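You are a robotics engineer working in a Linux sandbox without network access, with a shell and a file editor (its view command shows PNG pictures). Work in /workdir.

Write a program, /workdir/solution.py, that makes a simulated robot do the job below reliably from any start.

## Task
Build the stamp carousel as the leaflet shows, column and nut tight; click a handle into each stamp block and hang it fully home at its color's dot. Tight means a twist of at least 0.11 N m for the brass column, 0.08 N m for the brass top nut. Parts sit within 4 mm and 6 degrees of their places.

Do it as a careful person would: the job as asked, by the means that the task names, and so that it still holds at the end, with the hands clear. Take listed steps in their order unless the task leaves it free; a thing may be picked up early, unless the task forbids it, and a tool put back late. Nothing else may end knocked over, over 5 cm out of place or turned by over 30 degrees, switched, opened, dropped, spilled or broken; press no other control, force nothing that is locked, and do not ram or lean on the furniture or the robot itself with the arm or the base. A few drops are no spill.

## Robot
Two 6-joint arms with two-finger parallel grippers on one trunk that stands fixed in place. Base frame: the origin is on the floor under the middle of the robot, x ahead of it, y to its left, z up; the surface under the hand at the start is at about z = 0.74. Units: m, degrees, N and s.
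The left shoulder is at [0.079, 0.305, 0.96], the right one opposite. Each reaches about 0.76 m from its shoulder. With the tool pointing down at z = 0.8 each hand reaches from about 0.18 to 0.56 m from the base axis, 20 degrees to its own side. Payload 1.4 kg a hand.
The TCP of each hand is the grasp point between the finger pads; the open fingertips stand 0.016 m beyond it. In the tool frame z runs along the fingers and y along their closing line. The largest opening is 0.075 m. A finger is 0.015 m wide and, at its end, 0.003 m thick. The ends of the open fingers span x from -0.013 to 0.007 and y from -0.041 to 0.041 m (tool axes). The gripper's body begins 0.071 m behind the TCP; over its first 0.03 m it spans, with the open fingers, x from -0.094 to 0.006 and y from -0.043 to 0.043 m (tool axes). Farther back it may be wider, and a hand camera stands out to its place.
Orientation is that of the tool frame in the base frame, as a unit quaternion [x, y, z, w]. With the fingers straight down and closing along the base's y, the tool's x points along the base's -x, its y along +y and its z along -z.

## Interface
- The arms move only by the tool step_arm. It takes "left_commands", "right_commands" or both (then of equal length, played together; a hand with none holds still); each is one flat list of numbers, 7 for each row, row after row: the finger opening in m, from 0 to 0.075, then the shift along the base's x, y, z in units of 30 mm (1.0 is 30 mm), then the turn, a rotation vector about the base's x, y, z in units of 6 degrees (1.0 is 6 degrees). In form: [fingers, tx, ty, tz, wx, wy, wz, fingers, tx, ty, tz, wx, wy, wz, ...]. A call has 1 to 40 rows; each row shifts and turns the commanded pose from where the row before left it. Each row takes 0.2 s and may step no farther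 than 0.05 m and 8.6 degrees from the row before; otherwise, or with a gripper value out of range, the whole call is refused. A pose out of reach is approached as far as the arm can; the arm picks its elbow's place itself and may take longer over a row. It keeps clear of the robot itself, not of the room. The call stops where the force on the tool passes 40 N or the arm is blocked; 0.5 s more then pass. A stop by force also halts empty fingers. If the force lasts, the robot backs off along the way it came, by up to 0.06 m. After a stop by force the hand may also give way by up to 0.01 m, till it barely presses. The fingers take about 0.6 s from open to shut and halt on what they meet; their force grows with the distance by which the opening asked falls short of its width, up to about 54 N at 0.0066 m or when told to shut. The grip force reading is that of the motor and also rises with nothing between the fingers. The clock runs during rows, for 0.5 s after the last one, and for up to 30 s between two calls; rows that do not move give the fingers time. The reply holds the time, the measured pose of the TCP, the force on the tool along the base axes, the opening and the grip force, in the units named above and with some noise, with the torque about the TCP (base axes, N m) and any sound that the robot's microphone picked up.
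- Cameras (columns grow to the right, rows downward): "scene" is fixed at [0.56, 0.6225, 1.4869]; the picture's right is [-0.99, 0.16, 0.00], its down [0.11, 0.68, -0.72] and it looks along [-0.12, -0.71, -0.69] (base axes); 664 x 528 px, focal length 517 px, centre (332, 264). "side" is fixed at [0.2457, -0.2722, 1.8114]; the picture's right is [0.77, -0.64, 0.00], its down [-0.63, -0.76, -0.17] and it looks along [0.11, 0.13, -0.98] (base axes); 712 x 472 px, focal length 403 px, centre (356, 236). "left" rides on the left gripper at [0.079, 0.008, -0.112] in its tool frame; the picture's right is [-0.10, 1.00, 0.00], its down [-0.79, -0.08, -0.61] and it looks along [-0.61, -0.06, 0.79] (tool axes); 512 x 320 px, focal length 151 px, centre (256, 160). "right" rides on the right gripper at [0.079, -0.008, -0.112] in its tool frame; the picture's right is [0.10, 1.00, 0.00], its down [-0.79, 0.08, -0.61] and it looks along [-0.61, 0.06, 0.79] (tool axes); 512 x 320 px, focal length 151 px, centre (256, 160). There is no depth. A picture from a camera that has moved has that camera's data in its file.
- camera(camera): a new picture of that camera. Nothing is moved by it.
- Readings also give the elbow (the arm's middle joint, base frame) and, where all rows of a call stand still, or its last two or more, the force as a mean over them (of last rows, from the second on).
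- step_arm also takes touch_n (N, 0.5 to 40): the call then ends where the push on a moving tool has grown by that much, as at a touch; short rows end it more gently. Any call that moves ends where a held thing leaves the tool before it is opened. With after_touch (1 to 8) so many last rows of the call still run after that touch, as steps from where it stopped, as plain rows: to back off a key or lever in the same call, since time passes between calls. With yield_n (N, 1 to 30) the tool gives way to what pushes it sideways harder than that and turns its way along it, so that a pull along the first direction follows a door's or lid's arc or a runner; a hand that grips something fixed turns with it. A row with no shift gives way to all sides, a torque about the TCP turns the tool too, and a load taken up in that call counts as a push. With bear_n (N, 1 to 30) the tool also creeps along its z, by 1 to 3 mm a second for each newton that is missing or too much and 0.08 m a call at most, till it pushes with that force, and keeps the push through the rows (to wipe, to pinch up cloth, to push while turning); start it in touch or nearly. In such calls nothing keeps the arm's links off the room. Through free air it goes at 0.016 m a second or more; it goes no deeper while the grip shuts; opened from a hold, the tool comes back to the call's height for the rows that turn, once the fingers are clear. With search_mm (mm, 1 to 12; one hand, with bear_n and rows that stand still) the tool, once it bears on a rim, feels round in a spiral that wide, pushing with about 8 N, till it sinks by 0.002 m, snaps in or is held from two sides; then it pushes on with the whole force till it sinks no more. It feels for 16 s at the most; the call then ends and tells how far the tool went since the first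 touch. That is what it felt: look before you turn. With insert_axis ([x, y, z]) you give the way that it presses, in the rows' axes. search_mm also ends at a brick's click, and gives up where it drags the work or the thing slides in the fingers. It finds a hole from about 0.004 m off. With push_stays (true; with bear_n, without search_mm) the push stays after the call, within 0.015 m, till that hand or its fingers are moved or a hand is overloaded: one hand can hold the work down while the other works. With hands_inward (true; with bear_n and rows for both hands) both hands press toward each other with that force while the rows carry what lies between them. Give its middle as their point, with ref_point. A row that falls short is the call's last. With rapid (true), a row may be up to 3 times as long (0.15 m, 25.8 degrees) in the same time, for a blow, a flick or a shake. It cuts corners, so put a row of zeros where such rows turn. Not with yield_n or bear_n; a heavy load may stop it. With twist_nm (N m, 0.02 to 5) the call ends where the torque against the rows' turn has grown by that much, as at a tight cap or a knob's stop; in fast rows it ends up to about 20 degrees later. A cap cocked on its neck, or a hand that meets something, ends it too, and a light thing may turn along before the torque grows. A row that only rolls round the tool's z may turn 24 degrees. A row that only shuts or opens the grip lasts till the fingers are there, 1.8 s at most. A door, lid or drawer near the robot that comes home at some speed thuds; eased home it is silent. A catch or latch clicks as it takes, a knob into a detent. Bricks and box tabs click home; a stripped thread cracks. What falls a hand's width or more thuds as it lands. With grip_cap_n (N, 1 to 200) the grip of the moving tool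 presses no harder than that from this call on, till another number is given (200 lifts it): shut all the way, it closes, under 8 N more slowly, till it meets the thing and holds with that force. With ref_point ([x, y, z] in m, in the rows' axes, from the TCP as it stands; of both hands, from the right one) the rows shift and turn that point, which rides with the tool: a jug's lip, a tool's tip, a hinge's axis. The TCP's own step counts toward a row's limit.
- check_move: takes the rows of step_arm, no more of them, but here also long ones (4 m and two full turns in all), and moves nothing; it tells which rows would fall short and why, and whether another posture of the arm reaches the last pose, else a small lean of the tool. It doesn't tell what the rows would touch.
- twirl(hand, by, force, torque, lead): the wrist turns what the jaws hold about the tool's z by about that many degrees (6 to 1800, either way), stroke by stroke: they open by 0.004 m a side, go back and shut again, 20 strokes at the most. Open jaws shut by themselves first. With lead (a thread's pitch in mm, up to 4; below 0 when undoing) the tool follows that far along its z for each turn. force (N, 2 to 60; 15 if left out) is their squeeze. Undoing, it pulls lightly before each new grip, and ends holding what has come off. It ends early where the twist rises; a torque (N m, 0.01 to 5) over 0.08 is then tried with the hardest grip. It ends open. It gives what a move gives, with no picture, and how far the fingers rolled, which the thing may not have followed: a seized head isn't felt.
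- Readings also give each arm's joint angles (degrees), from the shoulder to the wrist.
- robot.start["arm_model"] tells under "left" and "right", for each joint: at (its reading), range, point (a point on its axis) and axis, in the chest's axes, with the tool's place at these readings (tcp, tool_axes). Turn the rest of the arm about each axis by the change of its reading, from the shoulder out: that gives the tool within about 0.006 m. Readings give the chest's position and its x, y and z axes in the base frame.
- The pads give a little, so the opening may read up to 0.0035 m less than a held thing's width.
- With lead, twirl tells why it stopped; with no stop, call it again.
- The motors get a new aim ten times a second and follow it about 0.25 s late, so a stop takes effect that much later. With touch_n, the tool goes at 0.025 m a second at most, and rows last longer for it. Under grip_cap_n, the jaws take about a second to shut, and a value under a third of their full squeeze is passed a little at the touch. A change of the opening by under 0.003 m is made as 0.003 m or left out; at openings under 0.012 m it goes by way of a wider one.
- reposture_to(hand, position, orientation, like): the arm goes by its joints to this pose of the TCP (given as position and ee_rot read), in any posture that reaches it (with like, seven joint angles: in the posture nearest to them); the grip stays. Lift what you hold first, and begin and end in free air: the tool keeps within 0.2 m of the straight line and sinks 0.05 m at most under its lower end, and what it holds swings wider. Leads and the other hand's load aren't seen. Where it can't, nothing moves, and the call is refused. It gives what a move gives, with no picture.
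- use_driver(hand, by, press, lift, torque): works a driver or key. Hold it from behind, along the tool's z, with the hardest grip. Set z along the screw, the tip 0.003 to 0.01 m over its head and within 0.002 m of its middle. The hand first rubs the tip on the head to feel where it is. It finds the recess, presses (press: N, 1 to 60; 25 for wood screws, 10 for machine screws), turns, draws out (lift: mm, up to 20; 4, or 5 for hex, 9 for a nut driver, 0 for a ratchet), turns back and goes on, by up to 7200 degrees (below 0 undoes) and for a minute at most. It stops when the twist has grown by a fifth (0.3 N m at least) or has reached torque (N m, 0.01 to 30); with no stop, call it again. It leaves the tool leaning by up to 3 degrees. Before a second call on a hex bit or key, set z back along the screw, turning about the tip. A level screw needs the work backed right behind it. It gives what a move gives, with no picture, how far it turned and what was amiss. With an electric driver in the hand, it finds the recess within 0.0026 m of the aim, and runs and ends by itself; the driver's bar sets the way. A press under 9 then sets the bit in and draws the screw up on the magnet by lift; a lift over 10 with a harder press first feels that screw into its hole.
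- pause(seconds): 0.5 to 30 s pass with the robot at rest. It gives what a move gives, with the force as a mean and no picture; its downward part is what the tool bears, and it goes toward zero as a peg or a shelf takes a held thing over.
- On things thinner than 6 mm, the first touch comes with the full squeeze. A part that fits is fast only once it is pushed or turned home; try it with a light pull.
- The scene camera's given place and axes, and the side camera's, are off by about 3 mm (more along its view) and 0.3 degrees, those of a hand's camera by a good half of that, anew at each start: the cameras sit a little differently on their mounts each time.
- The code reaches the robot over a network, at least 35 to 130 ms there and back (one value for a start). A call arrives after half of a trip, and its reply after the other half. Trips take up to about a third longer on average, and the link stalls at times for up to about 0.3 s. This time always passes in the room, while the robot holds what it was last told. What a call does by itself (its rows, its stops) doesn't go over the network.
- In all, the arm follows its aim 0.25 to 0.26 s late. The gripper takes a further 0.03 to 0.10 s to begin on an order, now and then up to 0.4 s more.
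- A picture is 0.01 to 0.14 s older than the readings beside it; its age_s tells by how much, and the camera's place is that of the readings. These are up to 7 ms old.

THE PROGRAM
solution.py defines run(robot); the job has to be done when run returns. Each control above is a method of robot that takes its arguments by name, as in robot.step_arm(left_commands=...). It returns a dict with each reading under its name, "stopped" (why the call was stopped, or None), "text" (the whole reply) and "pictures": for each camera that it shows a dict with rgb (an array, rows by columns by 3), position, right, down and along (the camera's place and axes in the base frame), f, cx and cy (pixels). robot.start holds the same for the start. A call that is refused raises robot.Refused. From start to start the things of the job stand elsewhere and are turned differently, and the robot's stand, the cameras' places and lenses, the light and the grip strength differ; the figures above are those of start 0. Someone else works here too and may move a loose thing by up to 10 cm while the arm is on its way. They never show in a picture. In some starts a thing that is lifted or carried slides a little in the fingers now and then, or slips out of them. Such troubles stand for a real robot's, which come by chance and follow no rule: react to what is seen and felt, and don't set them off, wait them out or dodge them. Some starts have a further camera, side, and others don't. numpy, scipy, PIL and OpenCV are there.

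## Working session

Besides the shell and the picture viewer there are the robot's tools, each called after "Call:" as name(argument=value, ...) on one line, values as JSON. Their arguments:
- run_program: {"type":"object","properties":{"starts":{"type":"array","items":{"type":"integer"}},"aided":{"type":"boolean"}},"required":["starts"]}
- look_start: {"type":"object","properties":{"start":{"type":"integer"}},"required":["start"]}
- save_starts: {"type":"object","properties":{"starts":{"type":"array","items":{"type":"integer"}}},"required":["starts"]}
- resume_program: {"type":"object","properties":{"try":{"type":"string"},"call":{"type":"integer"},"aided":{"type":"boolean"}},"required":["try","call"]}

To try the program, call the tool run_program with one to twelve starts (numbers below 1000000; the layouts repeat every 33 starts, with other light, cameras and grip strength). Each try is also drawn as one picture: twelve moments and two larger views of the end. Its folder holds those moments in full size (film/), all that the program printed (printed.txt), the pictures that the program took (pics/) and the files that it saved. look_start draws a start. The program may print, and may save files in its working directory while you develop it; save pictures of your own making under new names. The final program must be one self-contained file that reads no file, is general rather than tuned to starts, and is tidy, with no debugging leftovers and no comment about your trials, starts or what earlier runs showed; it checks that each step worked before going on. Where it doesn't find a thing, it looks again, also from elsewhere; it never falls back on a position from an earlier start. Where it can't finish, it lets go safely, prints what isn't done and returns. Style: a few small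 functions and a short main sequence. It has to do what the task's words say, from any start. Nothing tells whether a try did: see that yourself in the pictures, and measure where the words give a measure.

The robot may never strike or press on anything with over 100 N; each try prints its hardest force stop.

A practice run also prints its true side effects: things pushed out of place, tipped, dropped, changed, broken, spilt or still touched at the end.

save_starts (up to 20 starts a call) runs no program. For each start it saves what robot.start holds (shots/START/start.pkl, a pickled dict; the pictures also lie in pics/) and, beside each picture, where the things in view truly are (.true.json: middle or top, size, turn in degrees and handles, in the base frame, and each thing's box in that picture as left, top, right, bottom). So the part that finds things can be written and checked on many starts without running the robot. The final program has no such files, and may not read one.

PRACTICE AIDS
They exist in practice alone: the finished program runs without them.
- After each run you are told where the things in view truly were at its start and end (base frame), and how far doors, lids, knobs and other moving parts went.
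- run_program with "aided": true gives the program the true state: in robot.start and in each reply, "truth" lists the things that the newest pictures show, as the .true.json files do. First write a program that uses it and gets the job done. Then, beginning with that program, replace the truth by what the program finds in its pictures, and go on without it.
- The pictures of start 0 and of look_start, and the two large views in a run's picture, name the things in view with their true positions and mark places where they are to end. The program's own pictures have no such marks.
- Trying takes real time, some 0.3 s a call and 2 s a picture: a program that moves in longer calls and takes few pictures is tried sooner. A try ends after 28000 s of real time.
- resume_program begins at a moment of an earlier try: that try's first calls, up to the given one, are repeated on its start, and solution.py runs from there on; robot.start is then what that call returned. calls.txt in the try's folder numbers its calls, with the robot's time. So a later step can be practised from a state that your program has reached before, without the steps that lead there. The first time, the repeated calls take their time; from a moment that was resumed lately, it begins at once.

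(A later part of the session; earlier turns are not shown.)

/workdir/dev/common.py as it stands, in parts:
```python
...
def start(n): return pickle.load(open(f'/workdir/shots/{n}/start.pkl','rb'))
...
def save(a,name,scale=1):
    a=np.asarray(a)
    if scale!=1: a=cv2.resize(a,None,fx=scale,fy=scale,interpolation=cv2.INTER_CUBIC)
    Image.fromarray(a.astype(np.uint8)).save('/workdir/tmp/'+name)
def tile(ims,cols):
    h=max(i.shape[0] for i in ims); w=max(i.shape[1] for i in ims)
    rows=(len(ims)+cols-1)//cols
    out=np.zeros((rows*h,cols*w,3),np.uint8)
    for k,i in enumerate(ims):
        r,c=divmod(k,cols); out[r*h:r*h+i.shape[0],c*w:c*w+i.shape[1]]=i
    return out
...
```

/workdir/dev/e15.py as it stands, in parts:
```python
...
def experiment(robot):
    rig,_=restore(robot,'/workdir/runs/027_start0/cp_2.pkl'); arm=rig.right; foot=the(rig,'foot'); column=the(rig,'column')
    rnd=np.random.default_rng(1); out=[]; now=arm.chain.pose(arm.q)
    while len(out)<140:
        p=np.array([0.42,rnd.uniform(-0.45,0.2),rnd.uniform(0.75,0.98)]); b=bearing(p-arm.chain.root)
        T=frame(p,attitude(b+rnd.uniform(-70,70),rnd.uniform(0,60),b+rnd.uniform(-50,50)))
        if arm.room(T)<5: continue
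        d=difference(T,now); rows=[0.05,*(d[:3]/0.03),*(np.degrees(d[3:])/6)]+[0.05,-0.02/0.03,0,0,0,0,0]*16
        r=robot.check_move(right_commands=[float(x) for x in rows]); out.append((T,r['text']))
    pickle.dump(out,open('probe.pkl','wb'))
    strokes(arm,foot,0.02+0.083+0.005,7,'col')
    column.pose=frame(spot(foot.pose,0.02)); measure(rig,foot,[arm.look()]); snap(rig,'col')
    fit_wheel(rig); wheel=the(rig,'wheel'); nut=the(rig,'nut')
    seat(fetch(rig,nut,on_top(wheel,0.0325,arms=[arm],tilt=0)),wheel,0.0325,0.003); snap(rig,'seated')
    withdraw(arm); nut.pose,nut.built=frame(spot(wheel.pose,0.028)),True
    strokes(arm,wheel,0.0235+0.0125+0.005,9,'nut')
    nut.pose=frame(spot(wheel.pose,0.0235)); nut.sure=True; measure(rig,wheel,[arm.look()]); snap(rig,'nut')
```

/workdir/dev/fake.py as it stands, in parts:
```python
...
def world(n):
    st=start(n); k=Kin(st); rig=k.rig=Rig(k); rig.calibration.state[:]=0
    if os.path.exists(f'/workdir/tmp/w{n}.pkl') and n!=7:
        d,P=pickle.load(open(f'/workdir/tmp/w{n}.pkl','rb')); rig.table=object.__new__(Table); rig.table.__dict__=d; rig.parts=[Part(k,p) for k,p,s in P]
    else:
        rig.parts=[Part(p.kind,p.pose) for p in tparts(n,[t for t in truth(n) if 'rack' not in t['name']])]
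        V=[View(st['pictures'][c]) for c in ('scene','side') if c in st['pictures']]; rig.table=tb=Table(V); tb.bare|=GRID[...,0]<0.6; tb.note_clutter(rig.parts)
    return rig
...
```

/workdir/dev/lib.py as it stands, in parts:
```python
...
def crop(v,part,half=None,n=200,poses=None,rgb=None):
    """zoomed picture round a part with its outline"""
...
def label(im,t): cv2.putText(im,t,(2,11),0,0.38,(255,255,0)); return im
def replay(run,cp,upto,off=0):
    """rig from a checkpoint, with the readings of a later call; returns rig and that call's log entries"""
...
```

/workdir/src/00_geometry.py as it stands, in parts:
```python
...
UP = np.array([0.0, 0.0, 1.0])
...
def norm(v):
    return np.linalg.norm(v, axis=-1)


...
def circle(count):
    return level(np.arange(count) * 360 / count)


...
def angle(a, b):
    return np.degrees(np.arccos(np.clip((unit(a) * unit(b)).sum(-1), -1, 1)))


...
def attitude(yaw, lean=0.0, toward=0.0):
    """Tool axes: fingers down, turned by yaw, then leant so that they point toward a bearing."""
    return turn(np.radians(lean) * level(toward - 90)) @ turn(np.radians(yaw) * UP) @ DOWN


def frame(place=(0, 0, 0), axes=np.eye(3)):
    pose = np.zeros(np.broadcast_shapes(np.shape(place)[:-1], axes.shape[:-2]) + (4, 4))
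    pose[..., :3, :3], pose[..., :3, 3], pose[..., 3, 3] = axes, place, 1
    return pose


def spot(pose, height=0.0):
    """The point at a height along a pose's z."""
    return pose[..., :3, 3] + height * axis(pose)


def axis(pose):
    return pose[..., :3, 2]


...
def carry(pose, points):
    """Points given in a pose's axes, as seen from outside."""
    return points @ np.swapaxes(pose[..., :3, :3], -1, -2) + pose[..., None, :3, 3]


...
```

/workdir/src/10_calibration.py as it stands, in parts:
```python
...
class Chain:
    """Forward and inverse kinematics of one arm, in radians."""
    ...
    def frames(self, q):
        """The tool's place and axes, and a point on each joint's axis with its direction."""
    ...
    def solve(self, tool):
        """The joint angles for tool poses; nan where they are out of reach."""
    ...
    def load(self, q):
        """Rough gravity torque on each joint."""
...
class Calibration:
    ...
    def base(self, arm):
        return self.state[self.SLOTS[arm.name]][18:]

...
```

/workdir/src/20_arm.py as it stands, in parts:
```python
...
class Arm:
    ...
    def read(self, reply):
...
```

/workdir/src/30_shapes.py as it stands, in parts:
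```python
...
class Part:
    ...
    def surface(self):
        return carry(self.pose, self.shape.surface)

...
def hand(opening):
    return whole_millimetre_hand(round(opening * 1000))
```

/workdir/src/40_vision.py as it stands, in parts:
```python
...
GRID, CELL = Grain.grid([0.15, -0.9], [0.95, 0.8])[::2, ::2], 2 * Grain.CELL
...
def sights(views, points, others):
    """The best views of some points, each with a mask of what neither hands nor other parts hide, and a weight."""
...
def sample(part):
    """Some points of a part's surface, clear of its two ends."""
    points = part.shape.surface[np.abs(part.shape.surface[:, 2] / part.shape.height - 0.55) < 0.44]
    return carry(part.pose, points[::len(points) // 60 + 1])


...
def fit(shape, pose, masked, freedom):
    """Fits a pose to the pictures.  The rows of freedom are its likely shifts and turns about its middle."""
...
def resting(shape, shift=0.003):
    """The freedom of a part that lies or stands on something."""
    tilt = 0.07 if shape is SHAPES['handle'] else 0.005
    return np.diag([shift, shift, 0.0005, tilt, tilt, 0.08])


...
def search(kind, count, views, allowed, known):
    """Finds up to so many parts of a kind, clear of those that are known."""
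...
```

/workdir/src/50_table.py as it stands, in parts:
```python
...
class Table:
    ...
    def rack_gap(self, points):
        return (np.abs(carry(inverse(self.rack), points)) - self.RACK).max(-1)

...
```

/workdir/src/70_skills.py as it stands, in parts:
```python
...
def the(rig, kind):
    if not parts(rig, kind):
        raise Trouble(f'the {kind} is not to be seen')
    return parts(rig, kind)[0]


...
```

```bash
cd /workdir; cat > dev/body.py <<'E'
exec(open("/workdir/dev/lib.py").read())
import re,collections
P=pickle.load(open('/workdir/runs/028_start0/probe.pkl','rb')); st=start(0); ch=Chain(st['arm_model']['right'],np.array(st['chest position']))
B=[];F=[];c=collections.Counter()
for T,t in P:
    m=re.search(r'\(row (\d+): (.*?); short by ([\d.]+) m',t)
    if not m: c['ok']+=1; F.append(frame([-0.32,0,0])@T); continue
    k=int(m[1]); c[m[2][:30]+(' first' if k==1 else '')]+=1
    if k==1: continue
    X=frame([-(0.02*(k-1)-float(m[3])),0,0])@T
    (B if 'body' in m[2] else F).append(X)
print(c); H=hand(0.05)
if __name__=='__main__':
  for X in sorted(B,key=lambda X:X[1,3]):
    cam=carry(X,np.array([[.09,0,-.12]]))[0]; q=ch.solve(X); _,_,pts,_=ch.frames(q)
    print(spot(X),'lean %.0f'%angle(axis(X),-UP),'cam',cam,'body',carry(X,np.array([[-.044,0,-.075]]))[0],'wrist',pts[4],np.degrees(q).round(0))
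E
python dev/body.py
```

```text
Counter({"the arm would meet the robot's": 98, 'ok': 21, 'joint 6 at its end (1 is at th first': 13, 'joint 6 at its end (1 is at th': 3, 'joint 4 at its end (1 is at th': 2, 'joint 3 at its end (1 is at th': 1, 'the arm would meet the other a': 1, "the arm can't take that pose f first": 1})
[ 0.209 -0.427  0.76 ] lean 20 cam [ 0.102 -0.451  0.862] body [ 0.225 -0.387  0.836] wrist [ 0.234 -0.384  0.935] [-26.   3. 168. -10.  94. -59.]
[ 0.299 -0.41   0.771] lean 45 cam [ 0.171 -0.432  0.846] body [ 0.282 -0.347  0.829] wrist [ 0.258 -0.314  0.919] [ -4.  24. 172. -57. 110. -60.]
[ 0.177 -0.397  0.947] lean 53 cam [ 0.033 -0.426  0.977] body [ 0.146 -0.35   1.013] wrist [ 0.092 -0.351  1.096] [-58. -81. 156.  60.  59. -80.]
[ 0.259 -0.366  0.871] lean 30 cam [ 0.131 -0.327  0.938] body [ 0.271 -0.343  0.954] wrist [ 0.271 -0.317  1.05 ] [ -5. -24. 151.  27. 107.  -4.]
[ 0.255 -0.366  0.837] lean 40 cam [ 0.117 -0.319  0.871] body [ 0.24  -0.368  0.922] wrist [ 0.211 -0.364  1.017] [-23. -35. 169.   6.  85.   0.]
[ 0.313 -0.364  0.839] lean 52 cam [ 0.179 -0.296  0.843] body [ 0.278 -0.364  0.918] wrist [ 0.232 -0.348  1.005] [-16. -20. 172. -24.  92.  16.]
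[ 0.141 -0.361  0.878] lean 8 cam [ 0.036 -0.365  0.985] body [ 0.175 -0.363  0.958] wrist [ 0.195 -0.386  1.052] [-32. -35. 151.  58.  84. -33.]
[ 0.186 -0.352  0.861] lean 25 cam [ 0.079 -0.419  0.943] body [ 0.181 -0.32   0.942] wrist [ 0.177 -0.33   1.041] [-14. -56. 163.  48.  84. -60.]
[ 0.29  -0.347  0.796] lean 37 cam [ 0.161 -0.32   0.869] body [ 0.281 -0.395  0.868] wrist [ 0.263 -0.44   0.955] [-35.   6. 155.  -1.  59.   8.]
[ 0.17 -0.33  0.94] lean 20 cam [ 0.063 -0.371  1.037] body [ 0.18  -0.293  1.019] wrist [ 0.188 -0.275  1.116] [ 11. -49. 143.  68. 100. -28.]
[ 0.244 -0.325  0.874] lean 57 cam [ 0.099 -0.358  0.892] body [ 0.23  -0.384  0.937] wrist [ 0.198 -0.465  0.984] [-50.  -8. 151.  39.  33. -40.]
[ 0.232 -0.314  0.978] lean 52 cam [ 0.095 -0.294  1.036] body [ 0.227 -0.246  1.032] wrist [ 0.208 -0.166  1.089] [ 42. -25. 137.  67. 142.  12.]
[ 0.212 -0.313  0.782] lean 0 cam [ 0.175 -0.395  0.902] body [ 0.23  -0.272  0.857] wrist [ 0.269 -0.266  0.948] [  9.   0. 157.  23.  90. -56.]
[ 0.246 -0.309  0.824] lean 24 cam [ 0.116 -0.304  0.899] body [ 0.257 -0.296  0.909] wrist [ 0.258 -0.282  1.008] [  5. -20. 160.  18.  99.  -1.]
[ 0.271 -0.308  0.888] lean 27 cam [ 0.137 -0.318  0.955] body [ 0.277 -0.31   0.975] wrist [ 0.271 -0.318  1.074] [ -5. -26. 147.  33.  85.  -7.]
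[ 0.27  -0.302  0.927] lean 52 cam [ 0.126 -0.298  0.971] body [ 0.255 -0.242  0.989] wrist [ 0.226 -0.179  1.06 ] [ 36. -26. 149.  35. 138.  -2.]
[ 0.285 -0.299  0.917] lean 47 cam [ 0.137 -0.281  0.934] body [ 0.262 -0.284  0.999] wrist [ 0.225 -0.261  1.089] [ 13. -43. 155.  24. 110.   7.]
[ 0.318 -0.296  0.758] lean 57 cam [ 0.173 -0.315  0.792] body [ 0.289 -0.237  0.814] wrist [ 0.247 -0.186  0.889] [ 31.  37. 165. -61. 135. -24.]
[ 0.319 -0.283  0.767] lean 46 cam [ 0.177 -0.263  0.812] body [ 0.3   -0.329  0.838] wrist [ 0.269 -0.363  0.926] [-17.  19. 167. -44.  63.  24.]
[ 0.197 -0.273  0.883] lean 16 cam [ 0.105 -0.33   0.987] body [ 0.207 -0.235  0.96 ] wrist [ 0.216 -0.207  1.055] [ 31. -31. 150.  50. 102. -17.]
[ 0.299 -0.272  0.752] lean 43 cam [ 0.171 -0.346  0.779] body [ 0.289 -0.292  0.836] wrist [ 0.273 -0.336  0.923] [-10.  17. 166. -35.  60. -26.]
[ 0.257 -0.27   0.847] lean 48 cam [ 0.109 -0.292  0.863] body [ 0.235 -0.292  0.928] wrist [ 0.199 -0.318  1.017] [ -7. -47. 174.   8.  71.  -0.]
[ 0.271 -0.27   0.877] lean 30 cam [ 0.135 -0.288  0.937] body [ 0.271 -0.258  0.963] wrist [ 0.259 -0.247  1.061] [ 15. -27. 151.  27.  99.  -0.]
[ 0.12  -0.269  0.96 ] lean 18 cam [ 0.001 -0.265  1.051] body [ 0.141 -0.252  1.042] wrist [ 0.143 -0.21   1.132] [ 47. -46. 136.  85. 108.  40.]
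[ 0.236 -0.269  0.9  ] lean 48 cam [ 0.119 -0.327  0.973] body [ 0.198 -0.212  0.953] wrist [ 0.153 -0.161  1.027] [ 56. -34. 160.  36. 135. -19.]
[ 0.294 -0.267  0.8  ] lean 48 cam [ 0.173 -0.354  0.819] body [ 0.291 -0.303  0.879] wrist [ 0.284 -0.366  0.955] [-17.   4. 159.  -5.  46. -32.]
[ 0.194 -0.262  0.916] lean 29 cam [ 0.082 -0.191  0.986] body [ 0.185 -0.288  0.998] wrist [ 0.175 -0.273  1.096] [ 13. -57. 152.  58. 100.  56.]
[ 0.131 -0.255  0.937] lean 16 cam [ 0.012 -0.251  1.028] body [ 0.153 -0.248  1.021] wrist [ 0.157 -0.216  1.115] [ 41. -47. 141.  76. 103.  37.]
[ 0.178 -0.253  0.98 ] lean 51 cam [ 0.031 -0.235  1.005] body [ 0.151 -0.294  1.052] wrist [ 0.11  -0.333  1.133] [-33. -73. 146.  70.  53.   6.]
[ 0.197 -0.249  0.841] lean 12 cam [ 0.153 -0.353  0.94 ] body [ 0.203 -0.222  0.923] wrist [ 0.228 -0.221  1.02 ] [ 25. -25. 156.  39.  84. -44.]
[ 0.22  -0.247  0.809] lean 22 cam [ 0.118 -0.285  0.912] body [ 0.228 -0.201  0.882] wrist [ 0.23  -0.158  0.972] [ 40.  -4. 154.  23. 111.  -4.]
[ 0.21  -0.247  0.883] lean 46 cam [ 0.135 -0.373  0.913] body [ 0.17  -0.244  0.96 ] wrist [ 0.145 -0.277  1.05 ] [ 15. -77. 168.  45.  74. -53.]
[ 0.204 -0.236  0.89 ] lean 8 cam [ 0.122 -0.294  1.   ] body [ 0.226 -0.205  0.968] wrist [ 0.247 -0.183  1.062] [ 32. -19. 141.  52.  95. -10.]
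[ 0.169 -0.231  0.909] lean 21 cam [ 0.052 -0.187  0.992] body [ 0.178 -0.252  0.993] wrist [ 0.178 -0.233  1.09 ] [ 30. -48. 149.  61. 101.  57.]
[ 0.299 -0.228  0.875] lean 60 cam [ 0.163 -0.166  0.861] body [ 0.254 -0.229  0.949] wrist [ 0.199 -0.193  1.024] [ 38. -31. 168.  -4. 133.  50.]
[ 0.245 -0.218  0.967] lean 59 cam [ 0.109 -0.266  1.008] body [ 0.202 -0.16   1.017] wrist [ 0.143 -0.101  1.07 ] [ 67. -22. 141.  52. 148.   6.]
[ 0.139 -0.215  0.877] lean 0 cam [ 0.112 -0.301  0.997] body [ 0.152 -0.173  0.952] wrist [ 0.175 -0.141  1.044] [ 54. -22. 146.  56.  90. -19.]
[ 0.156 -0.214  0.953] lean 34 cam [ 0.03  -0.213  1.035] body [ 0.162 -0.264  1.024] wrist [ 0.159 -0.295  1.118] [  3. -61. 147.  67.  70.  35.]
[ 0.208 -0.211  0.775] lean 17 cam [ 0.097 -0.167  0.866] body [ 0.223 -0.229  0.859] wrist [ 0.23  -0.209  0.956] [ 28.  -7. 165.   8.  99.  55.]
[ 0.215 -0.209  0.825] lean 19 cam [ 0.122 -0.291  0.909] body [ 0.224 -0.193  0.91 ] wrist [ 0.23  -0.19   1.009] [ 33. -19. 157.  23.  90. -12.]
[ 0.298 -0.208  0.777] lean 48 cam [ 0.174 -0.288  0.803] body [ 0.3   -0.249  0.854] wrist [ 0.292 -0.304  0.936] [ -1.  13. 162. -28.  53.  -7.]
[ 0.155 -0.202  0.905] lean 21 cam [ 0.037 -0.176  0.995] body [ 0.167 -0.231  0.986] wrist [ 0.165 -0.22   1.085] [ 37. -50. 151.  59.  96.  62.]
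[ 0.216 -0.199  0.879] lean 15 cam [ 0.112 -0.25   0.974] body [ 0.232 -0.178  0.962] wrist [ 0.239 -0.156  1.058] [ 39. -18. 142.  43.  98.   5.]
[ 0.266 -0.199  0.755] lean 13 cam [ 0.175 -0.141  0.858] body [ 0.281 -0.231  0.834] wrist [ 0.297 -0.222  0.932] [ 18.  12. 153.   2.  92.  61.]
[ 0.293 -0.198  0.789] lean 52 cam [ 0.168 -0.215  0.87 ] body [ 0.29  -0.274  0.831] wrist [ 0.279 -0.337  0.907] [-10.  24. 164. -39.  46.  47.]
[ 0.216 -0.196  0.974] lean 42 cam [ 0.086 -0.264  1.006] body [ 0.195 -0.191  1.058] wrist [ 0.158 -0.186  1.151] [ 49. -47. 140.  50. 110.   9.]
[ 0.273 -0.176  0.774] lean 23 cam [ 0.172 -0.257  0.85 ] body [ 0.283 -0.171  0.861] wrist [ 0.289 -0.177  0.96 ] [ 28.   7. 152.  -2.  85.  -8.]
[ 0.311 -0.176  0.756] lean 45 cam [ 0.177 -0.112  0.777] body [ 0.289 -0.171  0.84 ] wrist [ 0.257 -0.122  0.92 ] [ 42.  20. 153. -16. 130.  61.]
[ 0.215 -0.166  0.888] lean 25 cam [ 0.098 -0.224  0.961] body [ 0.229 -0.174  0.973] wrist [ 0.228 -0.176  1.072] [ 36. -27. 147.  35.  89.  16.]
[ 0.181 -0.16   0.836] lean 8 cam [ 0.08  -0.186  0.944] body [ 0.213 -0.145  0.915] wrist [ 0.227 -0.114  1.009] [ 48.  -5. 143.  37.  96.  30.]
[ 0.189 -0.155  0.781] lean 12 cam [ 0.077 -0.168  0.879] body [ 0.216 -0.148  0.863] wrist [ 0.222 -0.119  0.958] [ 48.   4. 152.  17.  99.  39.]
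[ 0.164 -0.15   0.908] lean 23 cam [ 0.108 -0.265  0.987] body [ 0.153 -0.131  0.992] wrist [ 0.142 -0.123  1.091] [ 65. -32. 144.  45.  98. -10.]
[ 0.299 -0.147  0.771] lean 37 cam [ 0.172 -0.181  0.844] body [ 0.287 -0.098  0.842] wrist [ 0.261 -0.046  0.922] [ 52.  25. 135.   9. 126.   7.]
[ 0.195 -0.14   0.839] lean 15 cam [ 0.098 -0.19   0.942] body [ 0.209 -0.106  0.918] wrist [ 0.208 -0.066  1.009] [ 58.   1. 138.  37. 104.  17.]
[ 0.21  -0.135  0.837] lean 30 cam [ 0.092 -0.175  0.921] body [ 0.206 -0.09   0.911] wrist [ 0.18  -0.038  0.992] [ 65.   6. 136.  36. 120.  23.]
[ 0.296 -0.123  0.754] lean 58 cam [ 0.153 -0.166  0.745] body [ 0.253 -0.111  0.828] wrist [ 0.19  -0.093  0.904] [ 58.  33. 161. -58. 133.  14.]
[ 0.189 -0.119  0.868] lean 9 cam [ 0.138 -0.213  0.972] body [ 0.203 -0.09   0.948] wrist [ 0.218 -0.07   1.045] [ 55.  -4. 134.  41.  90.  -7.]
[ 0.208 -0.116  0.81 ] lean 32 cam [ 0.07  -0.128  0.867] body [ 0.205 -0.101  0.896] wrist [ 0.174 -0.06   0.981] [ 65.   3. 146.  20. 120.  50.]
[ 0.282 -0.115  0.777] lean 47 cam [ 0.172 -0.215  0.794] body [ 0.26  -0.126  0.86 ] wrist [ 0.228 -0.149  0.951] [ 42.  13. 166. -45.  92.  -4.]
[ 0.182 -0.111  0.86 ] lean 13 cam [ 0.093 -0.18   0.959] body [ 0.209 -0.101  0.942] wrist [ 0.22  -0.087  1.04 ] [ 53.  -7. 138.  35.  89.  20.]
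[ 0.241 -0.097  0.835] lean 55 cam [ 0.176 -0.232  0.846] body [ 0.192 -0.105  0.906] wrist [ 0.148 -0.135  0.99 ] [ 62. -10. 173. -37. 106. -27.]
[ 0.244 -0.088  0.847] lean 51 cam [ 0.151 -0.182  0.918] body [ 0.185 -0.047  0.896] wrist [ 0.122 -0.013  0.965] [ 78.  12. 143.   8. 139. -19.]
[ 0.203 -0.085  0.839] lean 36 cam [ 0.154 -0.22   0.883] body [ 0.196 -0.092  0.926] wrist [ 0.194 -0.115  1.022] [ 54. -14. 156.   2.  82. -15.]
[ 0.127 -0.084  0.958] lean 55 cam [ 0.098 -0.231  0.953] body [ 0.112 -0.118  1.037] wrist [ 0.098 -0.169  1.121] [ 74. -56. 154.  26.  90.  -7.]
[ 0.301 -0.072  0.766] lean 45 cam [ 0.174 -0.136  0.813] body [ 0.269 -0.035  0.838] wrist [0.221 0.001 0.918] [ 62.  30. 134.  -7. 130.   4.]
[ 0.181 -0.067  0.866] lean 6 cam [ 0.094 -0.027  0.981] body [ 0.212 -0.094  0.942] wrist [ 0.227 -0.068  1.037] [ 54.  -1. 132.  43.  92.  86.]
[ 0.313 -0.056  0.758] lean 41 cam [ 0.172 -0.093  0.794] body [ 0.294 -0.037  0.841] wrist [ 0.254 -0.008  0.926] [ 57.  29. 132.  -7. 123.  24.]
[ 0.311 -0.052  0.758] lean 40 cam [ 0.174 -0.081  0.812] body [ 0.313 -0.096  0.833] wrist [ 0.292 -0.117  0.928] [ 38.  26. 149. -35.  88.  48.]
[ 0.174 -0.037  0.832] lean 11 cam [ 0.064 -0.028  0.933] body [ 0.204 -0.038  0.914] wrist [ 0.204 -0.001  1.006] [ 64.  13. 125.  39. 100.  68.]
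[ 0.199 -0.025  0.849] lean 38 cam [ 0.177 -0.167  0.892] body [ 0.18  -0.032  0.934] wrist [ 0.172 -0.056  1.03 ] [ 65.  -5. 148.  -1.  88. -23.]
[ 0.213 -0.021  0.806] lean 13 cam [ 0.182 -0.131  0.904] body [0.218 0.005 0.889] wrist [0.23  0.02  0.987] [ 62.  20. 122.  25.  88. -13.]
[ 0.271 -0.018  0.787] lean 26 cam [ 0.165 -0.098  0.857] body [ 0.286 -0.026  0.872] wrist [ 0.283 -0.03   0.972] [ 50.  20. 131.   2.  90.  21.]
[ 0.185 -0.007  0.851] lean 42 cam [ 0.051 -0.068  0.879] body [ 0.166 -0.008  0.936] wrist [0.114 0.006 1.02 ] [ 80.   5. 136.  15. 126.  45.]
[ 0.142 -0.006  0.931] lean 48 cam [-0.007 -0.008  0.946] body [ 0.116 -0.019  1.013] wrist [0.048 0.01  1.079] [ 92.   0. 121.  52. 138.  93.]
[ 0.19  -0.001  0.791] lean 0 cam [ 0.108 -0.039  0.911] body [0.229 0.018 0.866] wrist [0.247 0.053 0.958] [ 62.  32. 109.  39.  90.  37.]
[0.178 0.016 0.814] lean 3 cam [0.084 0.031 0.929] body [0.218 0.008 0.89 ] wrist [0.231 0.043 0.983] [ 63.  25. 113.  40.  92.  73.]
[0.319 0.018 0.841] lean 58 cam [ 0.174 -0.019  0.829] body [0.282 0.001 0.918] wrist [0.221 0.001 0.996] [ 62.  18. 137. -24. 126.  33.]
[0.135 0.026 0.888] lean 47 cam [-0.009 -0.011  0.905] body [0.112 0.015 0.972] wrist [0.047 0.033 1.045] [ 92.   7. 124.  33. 135.  73.]
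[0.193 0.027 0.793] lean 14 cam [ 0.107 -0.041  0.896] body [0.228 0.029 0.873] wrist [0.24  0.041 0.971] [ 62.  26. 117.  23.  87.  35.]
[0.323 0.036 0.852] lean 54 cam [0.173 0.038 0.849] body [0.288 0.045 0.931] wrist [0.229 0.085 1.   ] [ 66.  28. 109.  19. 140.  53.]
[0.24  0.038 0.814] lean 59 cam [ 0.171 -0.095  0.825] body [ 0.272 -0.012  0.878] wrist [ 0.289 -0.072  0.956] [ 45.  25. 143. -37.  53.  21.]
[0.129 0.04  0.874] lean 47 cam [-0.01  -0.014  0.889] body [0.107 0.027 0.957] wrist [0.044 0.037 1.033] [ 93.   9. 127.  23. 133.  65.]
[0.299 0.041 0.768] lean 45 cam [ 0.176 -0.017  0.832] body [ 0.318 -0.016  0.831] wrist [ 0.31  -0.054  0.923] [ 45.  34. 136. -33.  76.  57.]
[0.21  0.043 0.833] lean 23 cam [ 0.135 -0.059  0.914] body [0.202 0.065 0.916] wrist [0.184 0.082 1.013] [ 72.  24. 111.  27. 105.   6.]
[0.119 0.044 0.887] lean 41 cam [ 0.089 -0.091  0.946] body [0.07  0.048 0.959] wrist [0.022 0.041 1.046] [ 96.   8. 126.  17. 122. -14.]
[0.313 0.054 0.806] lean 57 cam [ 0.174 -0.001  0.797] body [0.284 0.024 0.882] wrist [0.229 0.005 0.963] [ 61.  27. 137. -38. 115.  32.]
[0.287 0.057 0.755] lean 19 cam [0.173 0.034 0.85 ] body [0.314 0.037 0.835] wrist [0.317 0.045 0.934] [ 53.  39. 108.  14.  92.  55.]
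[0.237 0.06  0.818] lean 32 cam [ 0.168 -0.039  0.906] body [0.202 0.097 0.889] wrist [0.164 0.126 0.976] [ 76.  35. 102.  29. 119. -10.]
[0.222 0.066 0.823] lean 22 cam [ 0.167 -0.04   0.914] body [0.203 0.096 0.903] wrist [0.183 0.118 0.997] [ 74.  32. 102.  31. 106.  -7.]
[0.164 0.068 0.904] lean 56 cam [ 0.066 -0.018  0.979] body [0.101 0.114 0.942] wrist [0.022 0.155 0.986] [ 95.  42.  83.  65. 146.   6.]
[0.309 0.071 0.842] lean 55 cam [0.172 0.011 0.85 ] body [0.266 0.095 0.914] wrist [0.202 0.124 0.984] [ 71.  35. 104.  13. 140.  19.]
[0.214 0.073 0.812] lean 48 cam [ 0.169 -0.069  0.83 ] body [0.227 0.044 0.893] wrist [ 0.235 -0.     0.982] [ 60.  21. 136. -22.  72.   4.]
[0.124 0.074 0.895] lean 46 cam [-0.018  0.035  0.922] body [0.098 0.095 0.975] wrist [0.03  0.136 1.035] [ 94.  33.  87.  65. 135.  69.]
[0.262 0.075 0.804] lean 43 cam [ 0.196 -0.037  0.88 ] body [0.207 0.104 0.865] wrist [0.156 0.121 0.948] [ 77.  37. 109.  10. 126. -26.]
[0.218 0.092 0.762] lean 49 cam [ 0.223 -0.058  0.773] body [0.215 0.064 0.844] wrist [0.228 0.02  0.933] [ 62.  33. 133. -32.  70. -22.]
[0.105 0.093 0.965] lean 44 cam [-0.008 -0.002  0.989] body [0.09  0.08  1.049] wrist [0.04  0.073 1.135] [ 93.   7. 106.  36. 123.  44.]
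[0.311 0.171 0.769] lean 43 cam [0.172 0.125 0.799] body [0.288 0.185 0.852] wrist [0.238 0.212 0.933] [ 71.  60.  68.  30. 128.  36.]
[0.312 0.177 0.842] lean 51 cam [0.172 0.124 0.849] body [0.281 0.176 0.923] wrist [0.223 0.188 1.003] [ 72.  46.  82.  18. 130.  34.]
```

```bash
cd /workdir; cat > dev/body2.py <<'E'
__name__='x'; exec(open('/workdir/dev/body.py').read())
def seg(p,a,b): t=np.clip(((p-a)@(b-a))/((b-a)@(b-a)),0,1); return norm(p-a-t[...,None]*(b-a))
def feats(X):
    q=ch.solve(X); pts=ch.frames(q)[2]; c=carry(X,np.array([[.085,0,-.12]]))[0]
    box=norm(np.maximum([c[0]-0.14,c[2]-0.84],0)); up=seg(c,pts[1],pts[2]); base=seg(c,np.array([.06,-.3,.8]),np.array([.06,-.3,.96]))
    w=pts[4]; return box,up,base,c[0],np.degrees(q[2]),norm(w-pts[1]),min(w[0],carry(X,np.array([[-.044,0,-.1]]))[0,0])
A=np.array([feats(X) for X in B]); 
left=(A[:,0]>0.055)
print('box',np.sort(A[~left,0]).round(3))
print(A[left][np.argsort(A[left,1])])
print('free',np.array([feats(X) for X in F]))
print('home',feats(frame([0.2,-0.33,0.95],attitude(0))))
E
python dev/body2.py | sed 's/  */ /g'
```

```text
Counter({"the arm would meet the robot's": 98, 'ok': 21, 'joint 6 at its end (1 is at th first': 13, 'joint 6 at its end (1 is at th': 3, 'joint 4 at its end (1 is at th': 2, 'joint 3 at its end (1 is at th': 1, 'the arm would meet the other a': 1, "the arm can't take that pose f first": 1})
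box [0.015 0.023 0.027 0.027 0.029 0.031 0.034 0.034 0.035 0.035 0.035 0.035 0.035 0.035 0.036 0.036 0.036 0.036 0.037 0.037 0.037 0.037 0.037 0.037 0.037 0.038 0.038 0.038 0.039 0.04 0.04
 0.04 0.041 0.041 0.042 0.043 0.043 0.043 0.048 0.053 0.054]
[[ 0.168 0.045 0.083 0.034 145.52 0.178 0.11 ]
 [ 0.196 0.049 0.086 0.099 137.043 0.221 0.208]
 [ 0.157 0.05 0.066 0.114 146.144 0.195 0.152]
 [ 0.148 0.052 0.062 0.109 149.74 0.187 0.2 ]
 [ 0.149 0.054 0.07 0.11 144.47 0.219 0.142]
 [ 0.169 0.055 0.069 0.089 140.375 0.231 0.158]
 [ 0.132 0.056 0.071 0.13 149.077 0.211 0.226]
 [ 0.161 0.058 0.078 0.125 140.725 0.226 0.223]
 [ 0.135 0.059 0.078 0.116 142.308 0.232 0.226]
 [ 0.17 0.06 0.081 0.111 141.005 0.225 0.143]
 [ 0.117 0.061 0.081 0.098 154.355 0.199 0.098]
 [ 0.133 0.063 0.066 0.12 159.758 0.162 0.153]
 [ 0.117 0.064 0.083 0.142 147.12 0.223 0.266]
 [ 0.1 0.064 0.08 0.139 151.381 0.211 0.258]
 [ 0.1 0.064 0.08 0.135 151.181 0.212 0.261]
 [ 0.073 0.067 0.065 0.122 154.473 0.202 0.221]
 [ 0.097 0.067 0.083 0.14 155.455 0.197 0.225]
 [ 0.145 0.067 0.073 0.041 151.226 0.168 0.171]
 [ 0.071 0.069 0.066 0.125 157.444 0.189 0.217]
 [ 0.123 0.07 0.088 0.102 147.359 0.22 0.221]
 [ 0.061 0.072 0.061 0.121 159.573 0.185 0.247]
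 [ 0.189 0.075 0.095 0.016 141.128 0.19 0.146]
 [ 0.212 0.079 0.113 0.006 135.986 0.201 0.134]
 [ 0.198 0.079 0.103 0.067 143.107 0.191 0.172]
 [ 0.102 0.097 0.107 0.155 155.6 0.176 0.2 ]
 [ 0.196 0.098 0.117 0.034 146.739 0.177 0.151]
 [ 0.133 0.102 0.122 0.14 133.846 0.272 0.201]
 [ 0.076 0.102 0.102 0.135 167.807 0.113 0.145]
 [ 0.104 0.103 0.118 0.085 143.374 0.235 0.209]
 [ 0.102 0.103 0.121 0.101 137.64 0.261 0.203]
 [ 0.148 0.105 0.112 0.085 151.54 0.168 0.173]
 [ 0.153 0.108 0.115 0.056 149.215 0.174 0.169]
 [ 0.12 0.109 0.128 0.097 138.439 0.26 0.206]
 [ 0.104 0.111 0.117 0.082 163.342 0.129 0.17 ]
 [ 0.139 0.113 0.127 0.036 156.357 0.143 0.092]
 [ 0.082 0.12 0.134 0.096 135.99 0.27 0.18 ]
 [ 0.156 0.121 0.129 0.042 151.172 0.168 0.158]
 [ 0.079 0.141 0.153 0.151 142.728 0.273 0.122]
 [ 0.072 0.147 0.147 0.177 156.818 0.192 0.23 ]
 [ 0.066 0.173 0.18 0.176 147.943 0.258 0.172]
 [ 0.138 0.188 0.287 0.066 83.036 0.438 0.022]
 [ 0.108 0.195 0.215 0.088 126.452 0.335 0.022]
 [ 0.078 0.201 0.213 0.184 122.226 0.344 0.217]
 [ 0.075 0.235 0.257 0.137 111.276 0.386 0.184]
 [ 0.071 0.24 0.268 0.112 109.295 0.379 0.229]
 [ 0.08 0.25 0.286 0.168 101.747 0.417 0.183]
 [ 0.073 0.25 0.287 0.168 101.979 0.419 0.164]
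 [ 0.056 0.251 0.266 0.111 117.481 0.366 0.226]
 [ 0.094 0.253 0.271 0.069 124.647 0.316 0.199]
 [ 0.141 0.256 0.274 0.098 132.485 0.276 0.21 ]
 [ 0.069 0.274 0.301 0.196 108.991 0.412 0.156]
 [ 0.109 0.278 0.298 -0.004 120.917 0.314 0.048]
 [ 0.152 0.281 0.309 -0.005 106.298 0.394 0.04 ]
 [ 0.068 0.282 0.297 -0.006 124.348 0.325 0.047]
 [ 0.085 0.294 0.345 -0.015 87.254 0.424 0.03 ]
 [ 0.09 0.299 0.331 0.089 112.714 0.364 0.217]
 [ 0.083 0.33 0.295 0.223 133.059 0.342 0.215]]
free [[ 0.133 0.193 0.212 0.011 138.59 0.211 0.037]
 [ 0.163 0.158 0.174 -0.032 129.373 0.232 0.058]
 [ 0.15 0.262 0.291 0.016 117.357 0.342 0.143]
 [ 0.2 0.165 0.194 0.035 117.431 0.327 0.119]
 [ 0.082 0.191 0.206 0.064 145.029 0.19 0.099]
 [ 0.189 0.13 0.156 0.028 121.417 0.304 0.062]
 [ 0.153 0.095 0.11 -0.016 138.217 0.187 0.03 ]
 [ 0.232 0.173 0.196 0.014 129.198 0.247 0.143]
 [ 0.236 0.129 0.156 0.007 134.139 0.216 0.137]
 [ 0.14 0.218 0.24 0.095 120.88 0.355 0.039]
 [ 0.158 0.189 0.217 -0.012 107.345 0.32 0.03 ]
 [ 0.156 0.297 0.315 0. 141.576 0.291 0.128]
 [ 0.062 0.188 0.142 0.202 176.545 0.152 0.204]
 [ 0.046 0.16 0.162 -0.032 149.617 0.164 -0.02 ]
 [ 0.221 0.234 0.256 0.005 123.138 0.282 0.133]
 [ 0.164 0.164 0.183 0.056 126.824 0.319 0.053]
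 [ 0.169 0.36 0.39 -0.013 119.521 0.373 0.102]
 [ 0.194 0.111 0.134 0.021 125.704 0.281 0.056]
 [ 0.197 0.19 0.206 -0.017 140.285 0.203 0.078]
 [ 0.154 0.278 0.32 0.072 98.019 0.436 0.074]
 [ 0.193 0.176 0.205 0.002 117.402 0.309 0.104]
 [ 0.103 0.377 0.412 -0.04 104.286 0.408 0.02 ]
 [ 0.192 0.119 0.127 -0.009 145.736 0.187 0.12 ]
 [ 0.125 0.283 0.371 0.146 86.309 0.48 0.077]
 [ 0.204 0.145 0.184 0.102 113.722 0.336 0.088]
 [ 0.122 0.087 0.103 0.028 147.859 0.218 0.109]
 [ 0.168 0.162 0.172 0. 166.001 0.158 0.13 ]
 [ 0.188 0.227 0.244 0.008 138.309 0.278 0.136]]
home (np.float64(0.22999999999999987), np.float64(0.07543565524263263), np.float64(0.12658988901172152), np.float64(0.115), np.float64(126.97979988701228), np.float64(0.25860594489652805), np.float64(0.244))
```

```bash
cd /workdir; cat > dev/body2.py <<'E'
__name__='x'; exec(open('/workdir/dev/body.py').read())
def seg(p,a,b): t=np.clip(((p-a)@(b-a))/((b-a)@(b-a)),0,1); return norm(p-a-t[...,None]*(b-a))
K=np.array([[0,0,0.01],[0.09,0,-0.12],[-0.09,0,-0.07],[-0.044,0,-0.2],[0.04,0,-0.12]])
def feats(X):
    q=ch.solve(X); pts=ch.frames(q)[2]; c=carry(X,K)
    box=norm(np.maximum(c[:,::2]-[0.14,0.84],0)); base=seg(c,np.array([.06,-.3,.8]),np.array([.06,-.3,1.0]))
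    return box.min(),box.argmin(),base.min(),base.argmin(),c[:,0].min(),np.degrees(q[2]),np.degrees(q[0]),np.degrees(q[1]),*spot(X)
A=np.array([feats(X) for X in B]); 
left=(A[:,0]>0.05)&(A[:,2]>0.1)
print(A[left][np.argsort(A[left,0])].round(2))
print('home',np.round(feats(frame([0.2,-0.33,0.95],attitude(0))),3))
E
python dev/body2.py | sed 's/  */ /g'; python - <<'E'
exec(open("/workdir/dev/lib.py").read())
print([ (n,np.round(start(n)['chest position'],3).tolist(), np.round(start(n)['arm_model']['right']['point'][0],3).tolist()) for n in (0,1,2,3,4)])
E
```

```text
Counter({"the arm would meet the robot's": 98, 'ok': 21, 'joint 6 at its end (1 is at th first': 13, 'joint 6 at its end (1 is at th': 3, 'joint 4 at its end (1 is at th': 2, 'joint 3 at its end (1 is at th': 1, 'the arm would meet the other a': 1, "the arm can't take that pose f first": 1})
[[ 0.05 0. 0.27 1. 0.11 109.29 62.03 31.73 0.19 -0. 0.79]
 [ 0.05 0. 0.12 1. 0.14 133.85 55.49 -3.85 0.19 -0.12 0.87]
 [ 0.05 0. 0.26 1. 0.11 117.48 62.13 26.45 0.19 0.03 0.79]
 [ 0.06 0. 0.12 1. 0.1 137.64 57.75 1. 0.2 -0.14 0.84]
 [ 0.06 0. 0.11 1. 0.15 155.6 25.12 -25.09 0.2 -0.25 0.84]
 [ 0.06 0. 0.1 4. 0.04 151.17 37.18 -50.08 0.15 -0.2 0.91]
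 [ 0.06 0. 0.18 1. 0.15 147.94 65.34 -5.22 0.2 -0.02 0.85]
 [ 0.07 0. 0.28 1. -0. 83.04 94.83 41.84 0.16 0.07 0.9 ]
 [ 0.07 4. 0.3 1. 0.13 108.99 77.21 37.27 0.26 0.07 0.8 ]
 [ 0.07 1. 0.14 4. 0.17 156.82 9.25 0.08 0.21 -0.31 0.78]
 [ 0.07 1. 0.28 1. 0.14 101.98 76.26 34.94 0.24 0.06 0.82]
 [ 0.07 0. 0.25 1. 0.14 111.28 72.06 23.67 0.21 0.04 0.83]
 [ 0.07 0. 0.21 1. 0.18 122.23 62.06 20.08 0.21 -0.02 0.81]
 [ 0.07 2. 0.15 1. 0.09 142.73 77.8 11.53 0.24 -0.09 0.85]
 [ 0.07 0. 0.13 1. 0.09 135.99 65.48 6.47 0.21 -0.13 0.84]
 [ 0.08 0. 0.29 1. 0.21 133.06 62.32 33.3 0.22 0.09 0.76]
 [ 0.08 1. 0.28 1. 0.16 101.75 73.63 31.85 0.22 0.07 0.82]
 [ 0.08 0. 0.29 3. -0.01 120.92 92.28 0.45 0.14 -0.01 0.93]
 [ 0.12 0. 0.31 1. -0.01 106.3 93.04 7.21 0.1 0.09 0.96]]
home [ 0.117 0. 0.091 1. 0.11 126.98 -9.257 -18.803 0.2 -0.33 0.95 ]
[(0, [0.0, 0.0, 0.96], [0.06, -0.3, -0.041]), (1, [0.0, -0.0, 0.96], [0.06, -0.3, -0.041]), (2, [0.0, 0.0, 0.96], [0.06, -0.3, -0.041]), (3, [-0.0, 0.0, 0.96], [0.06, -0.3, -0.041]), (4, [0.0, -0.0, 0.96], [0.06, -0.3, -0.041])]
```

```bash
cd /workdir; cat > dev/d2.py <<'E'
exec(open("/workdir/dev/lib.py").read())
ims=[]
for run,cp,calls,col,hp in (('027_start10','cp_9',(194,197),'blue',([-7.8,-.4,4.7],[.04,0,-1])),('027_start10','cp_7',(133,135),'purple',([-5,0,3.6],[-.18,0,-.98])),('027_start10','cp_5',(78,81),'red',([-2,-.2,3.1],[.07,0,-1])),('027_start0','cp_4',(260,263),'orange',([-5.7,1.8,4.2],[.12,0,-1]))):
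    rig,V=replay(run,f'{run}/{cp}.pkl',max(calls)); b=the(rig,col+' block'); p0=b.pose
    for c in calls:
        v=V[c]; pose,sc=fit(b.shape,p0,sights([v],sample(b),[]),resting(b.shape)); print(col,c,(spot(pose)-spot(p0))*1000,sc)
        ims.append(label(crop(v,b,half=0.036,n=360,poses=[(p0,(0,255,0)),(pose,(255,0,0))]),f'{col} {c}'))
save(tile(ims,4),'d1.png')
E
python dev/d2.py
```

```text
blue 194 [ 0.847  0.363 -0.305] 0.7954838930058888
blue 197 [ 4.207  0.843 -0.054] 0.6447568151040554
purple 133 [ 0.119  1.41  -0.296] 0.926353890273082
purple 135 [ 0.188  1.768 -0.226] 0.8406876463954226
red 78 [ 1.435  0.669 -0.253] 0.7355530694633351
red 81 [ 1.519 -0.285 -0.183] 0.699706677900247
orange 260 [ 0.942  0.984 -0.108] 0.8618394908802195
orange 263 [0.935 0.342 0.001] 0.7582843902076021
```

View /workdir/tmp/d1.png

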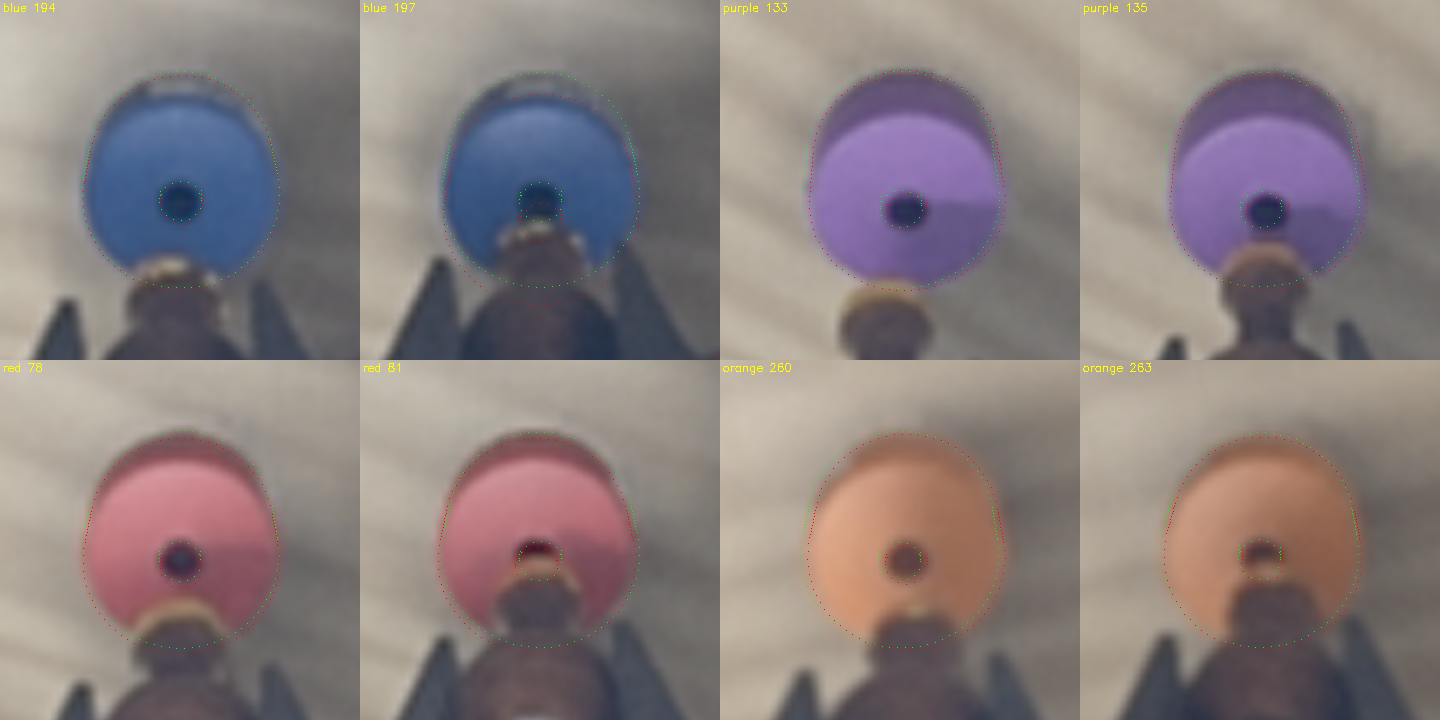

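```bash
cd /workdir; cat > dev/map.py <<'E'
import sys; ns=list(map(int,sys.argv[1:])); sys.argv=sys.argv[:1]
exec(open('/workdir/dev/fake.py').read())
ims=[]
for n in ns:
    rig=world(n); tb=rig.table; S=2
    im=np.uint8(np.dstack([(tb.clutter<0)*200,tb.top*50+tb.bare*30,(tb.rack_gap(GRID)<0)*160])); im=cv2.resize(im,None,fx=S,fy=S,interpolation=cv2.INTER_NEAREST)
    for p in rig.parts:
        for c in np.int32((p.surface[:,:2]-GRID[0,0,:2])/CELL*S+S/2): im[c[0],c[1]]=255
    for a in rig.arms: cv2.circle(im,tuple(np.int32((a.chain.root[:2]-GRID[0,0,:2])/CELL*S)[::-1].tolist()),int(0.5/CELL*S),(0,200,200))
    ims.append(label(np.ascontiguousarray(im[300::-1,780:70:-1]),str(n)))
save(tile(ims,2),'d1.png')
E
python dev/map.py 1 3 4 13 15 16 21 27
```

```text
(no output)
```

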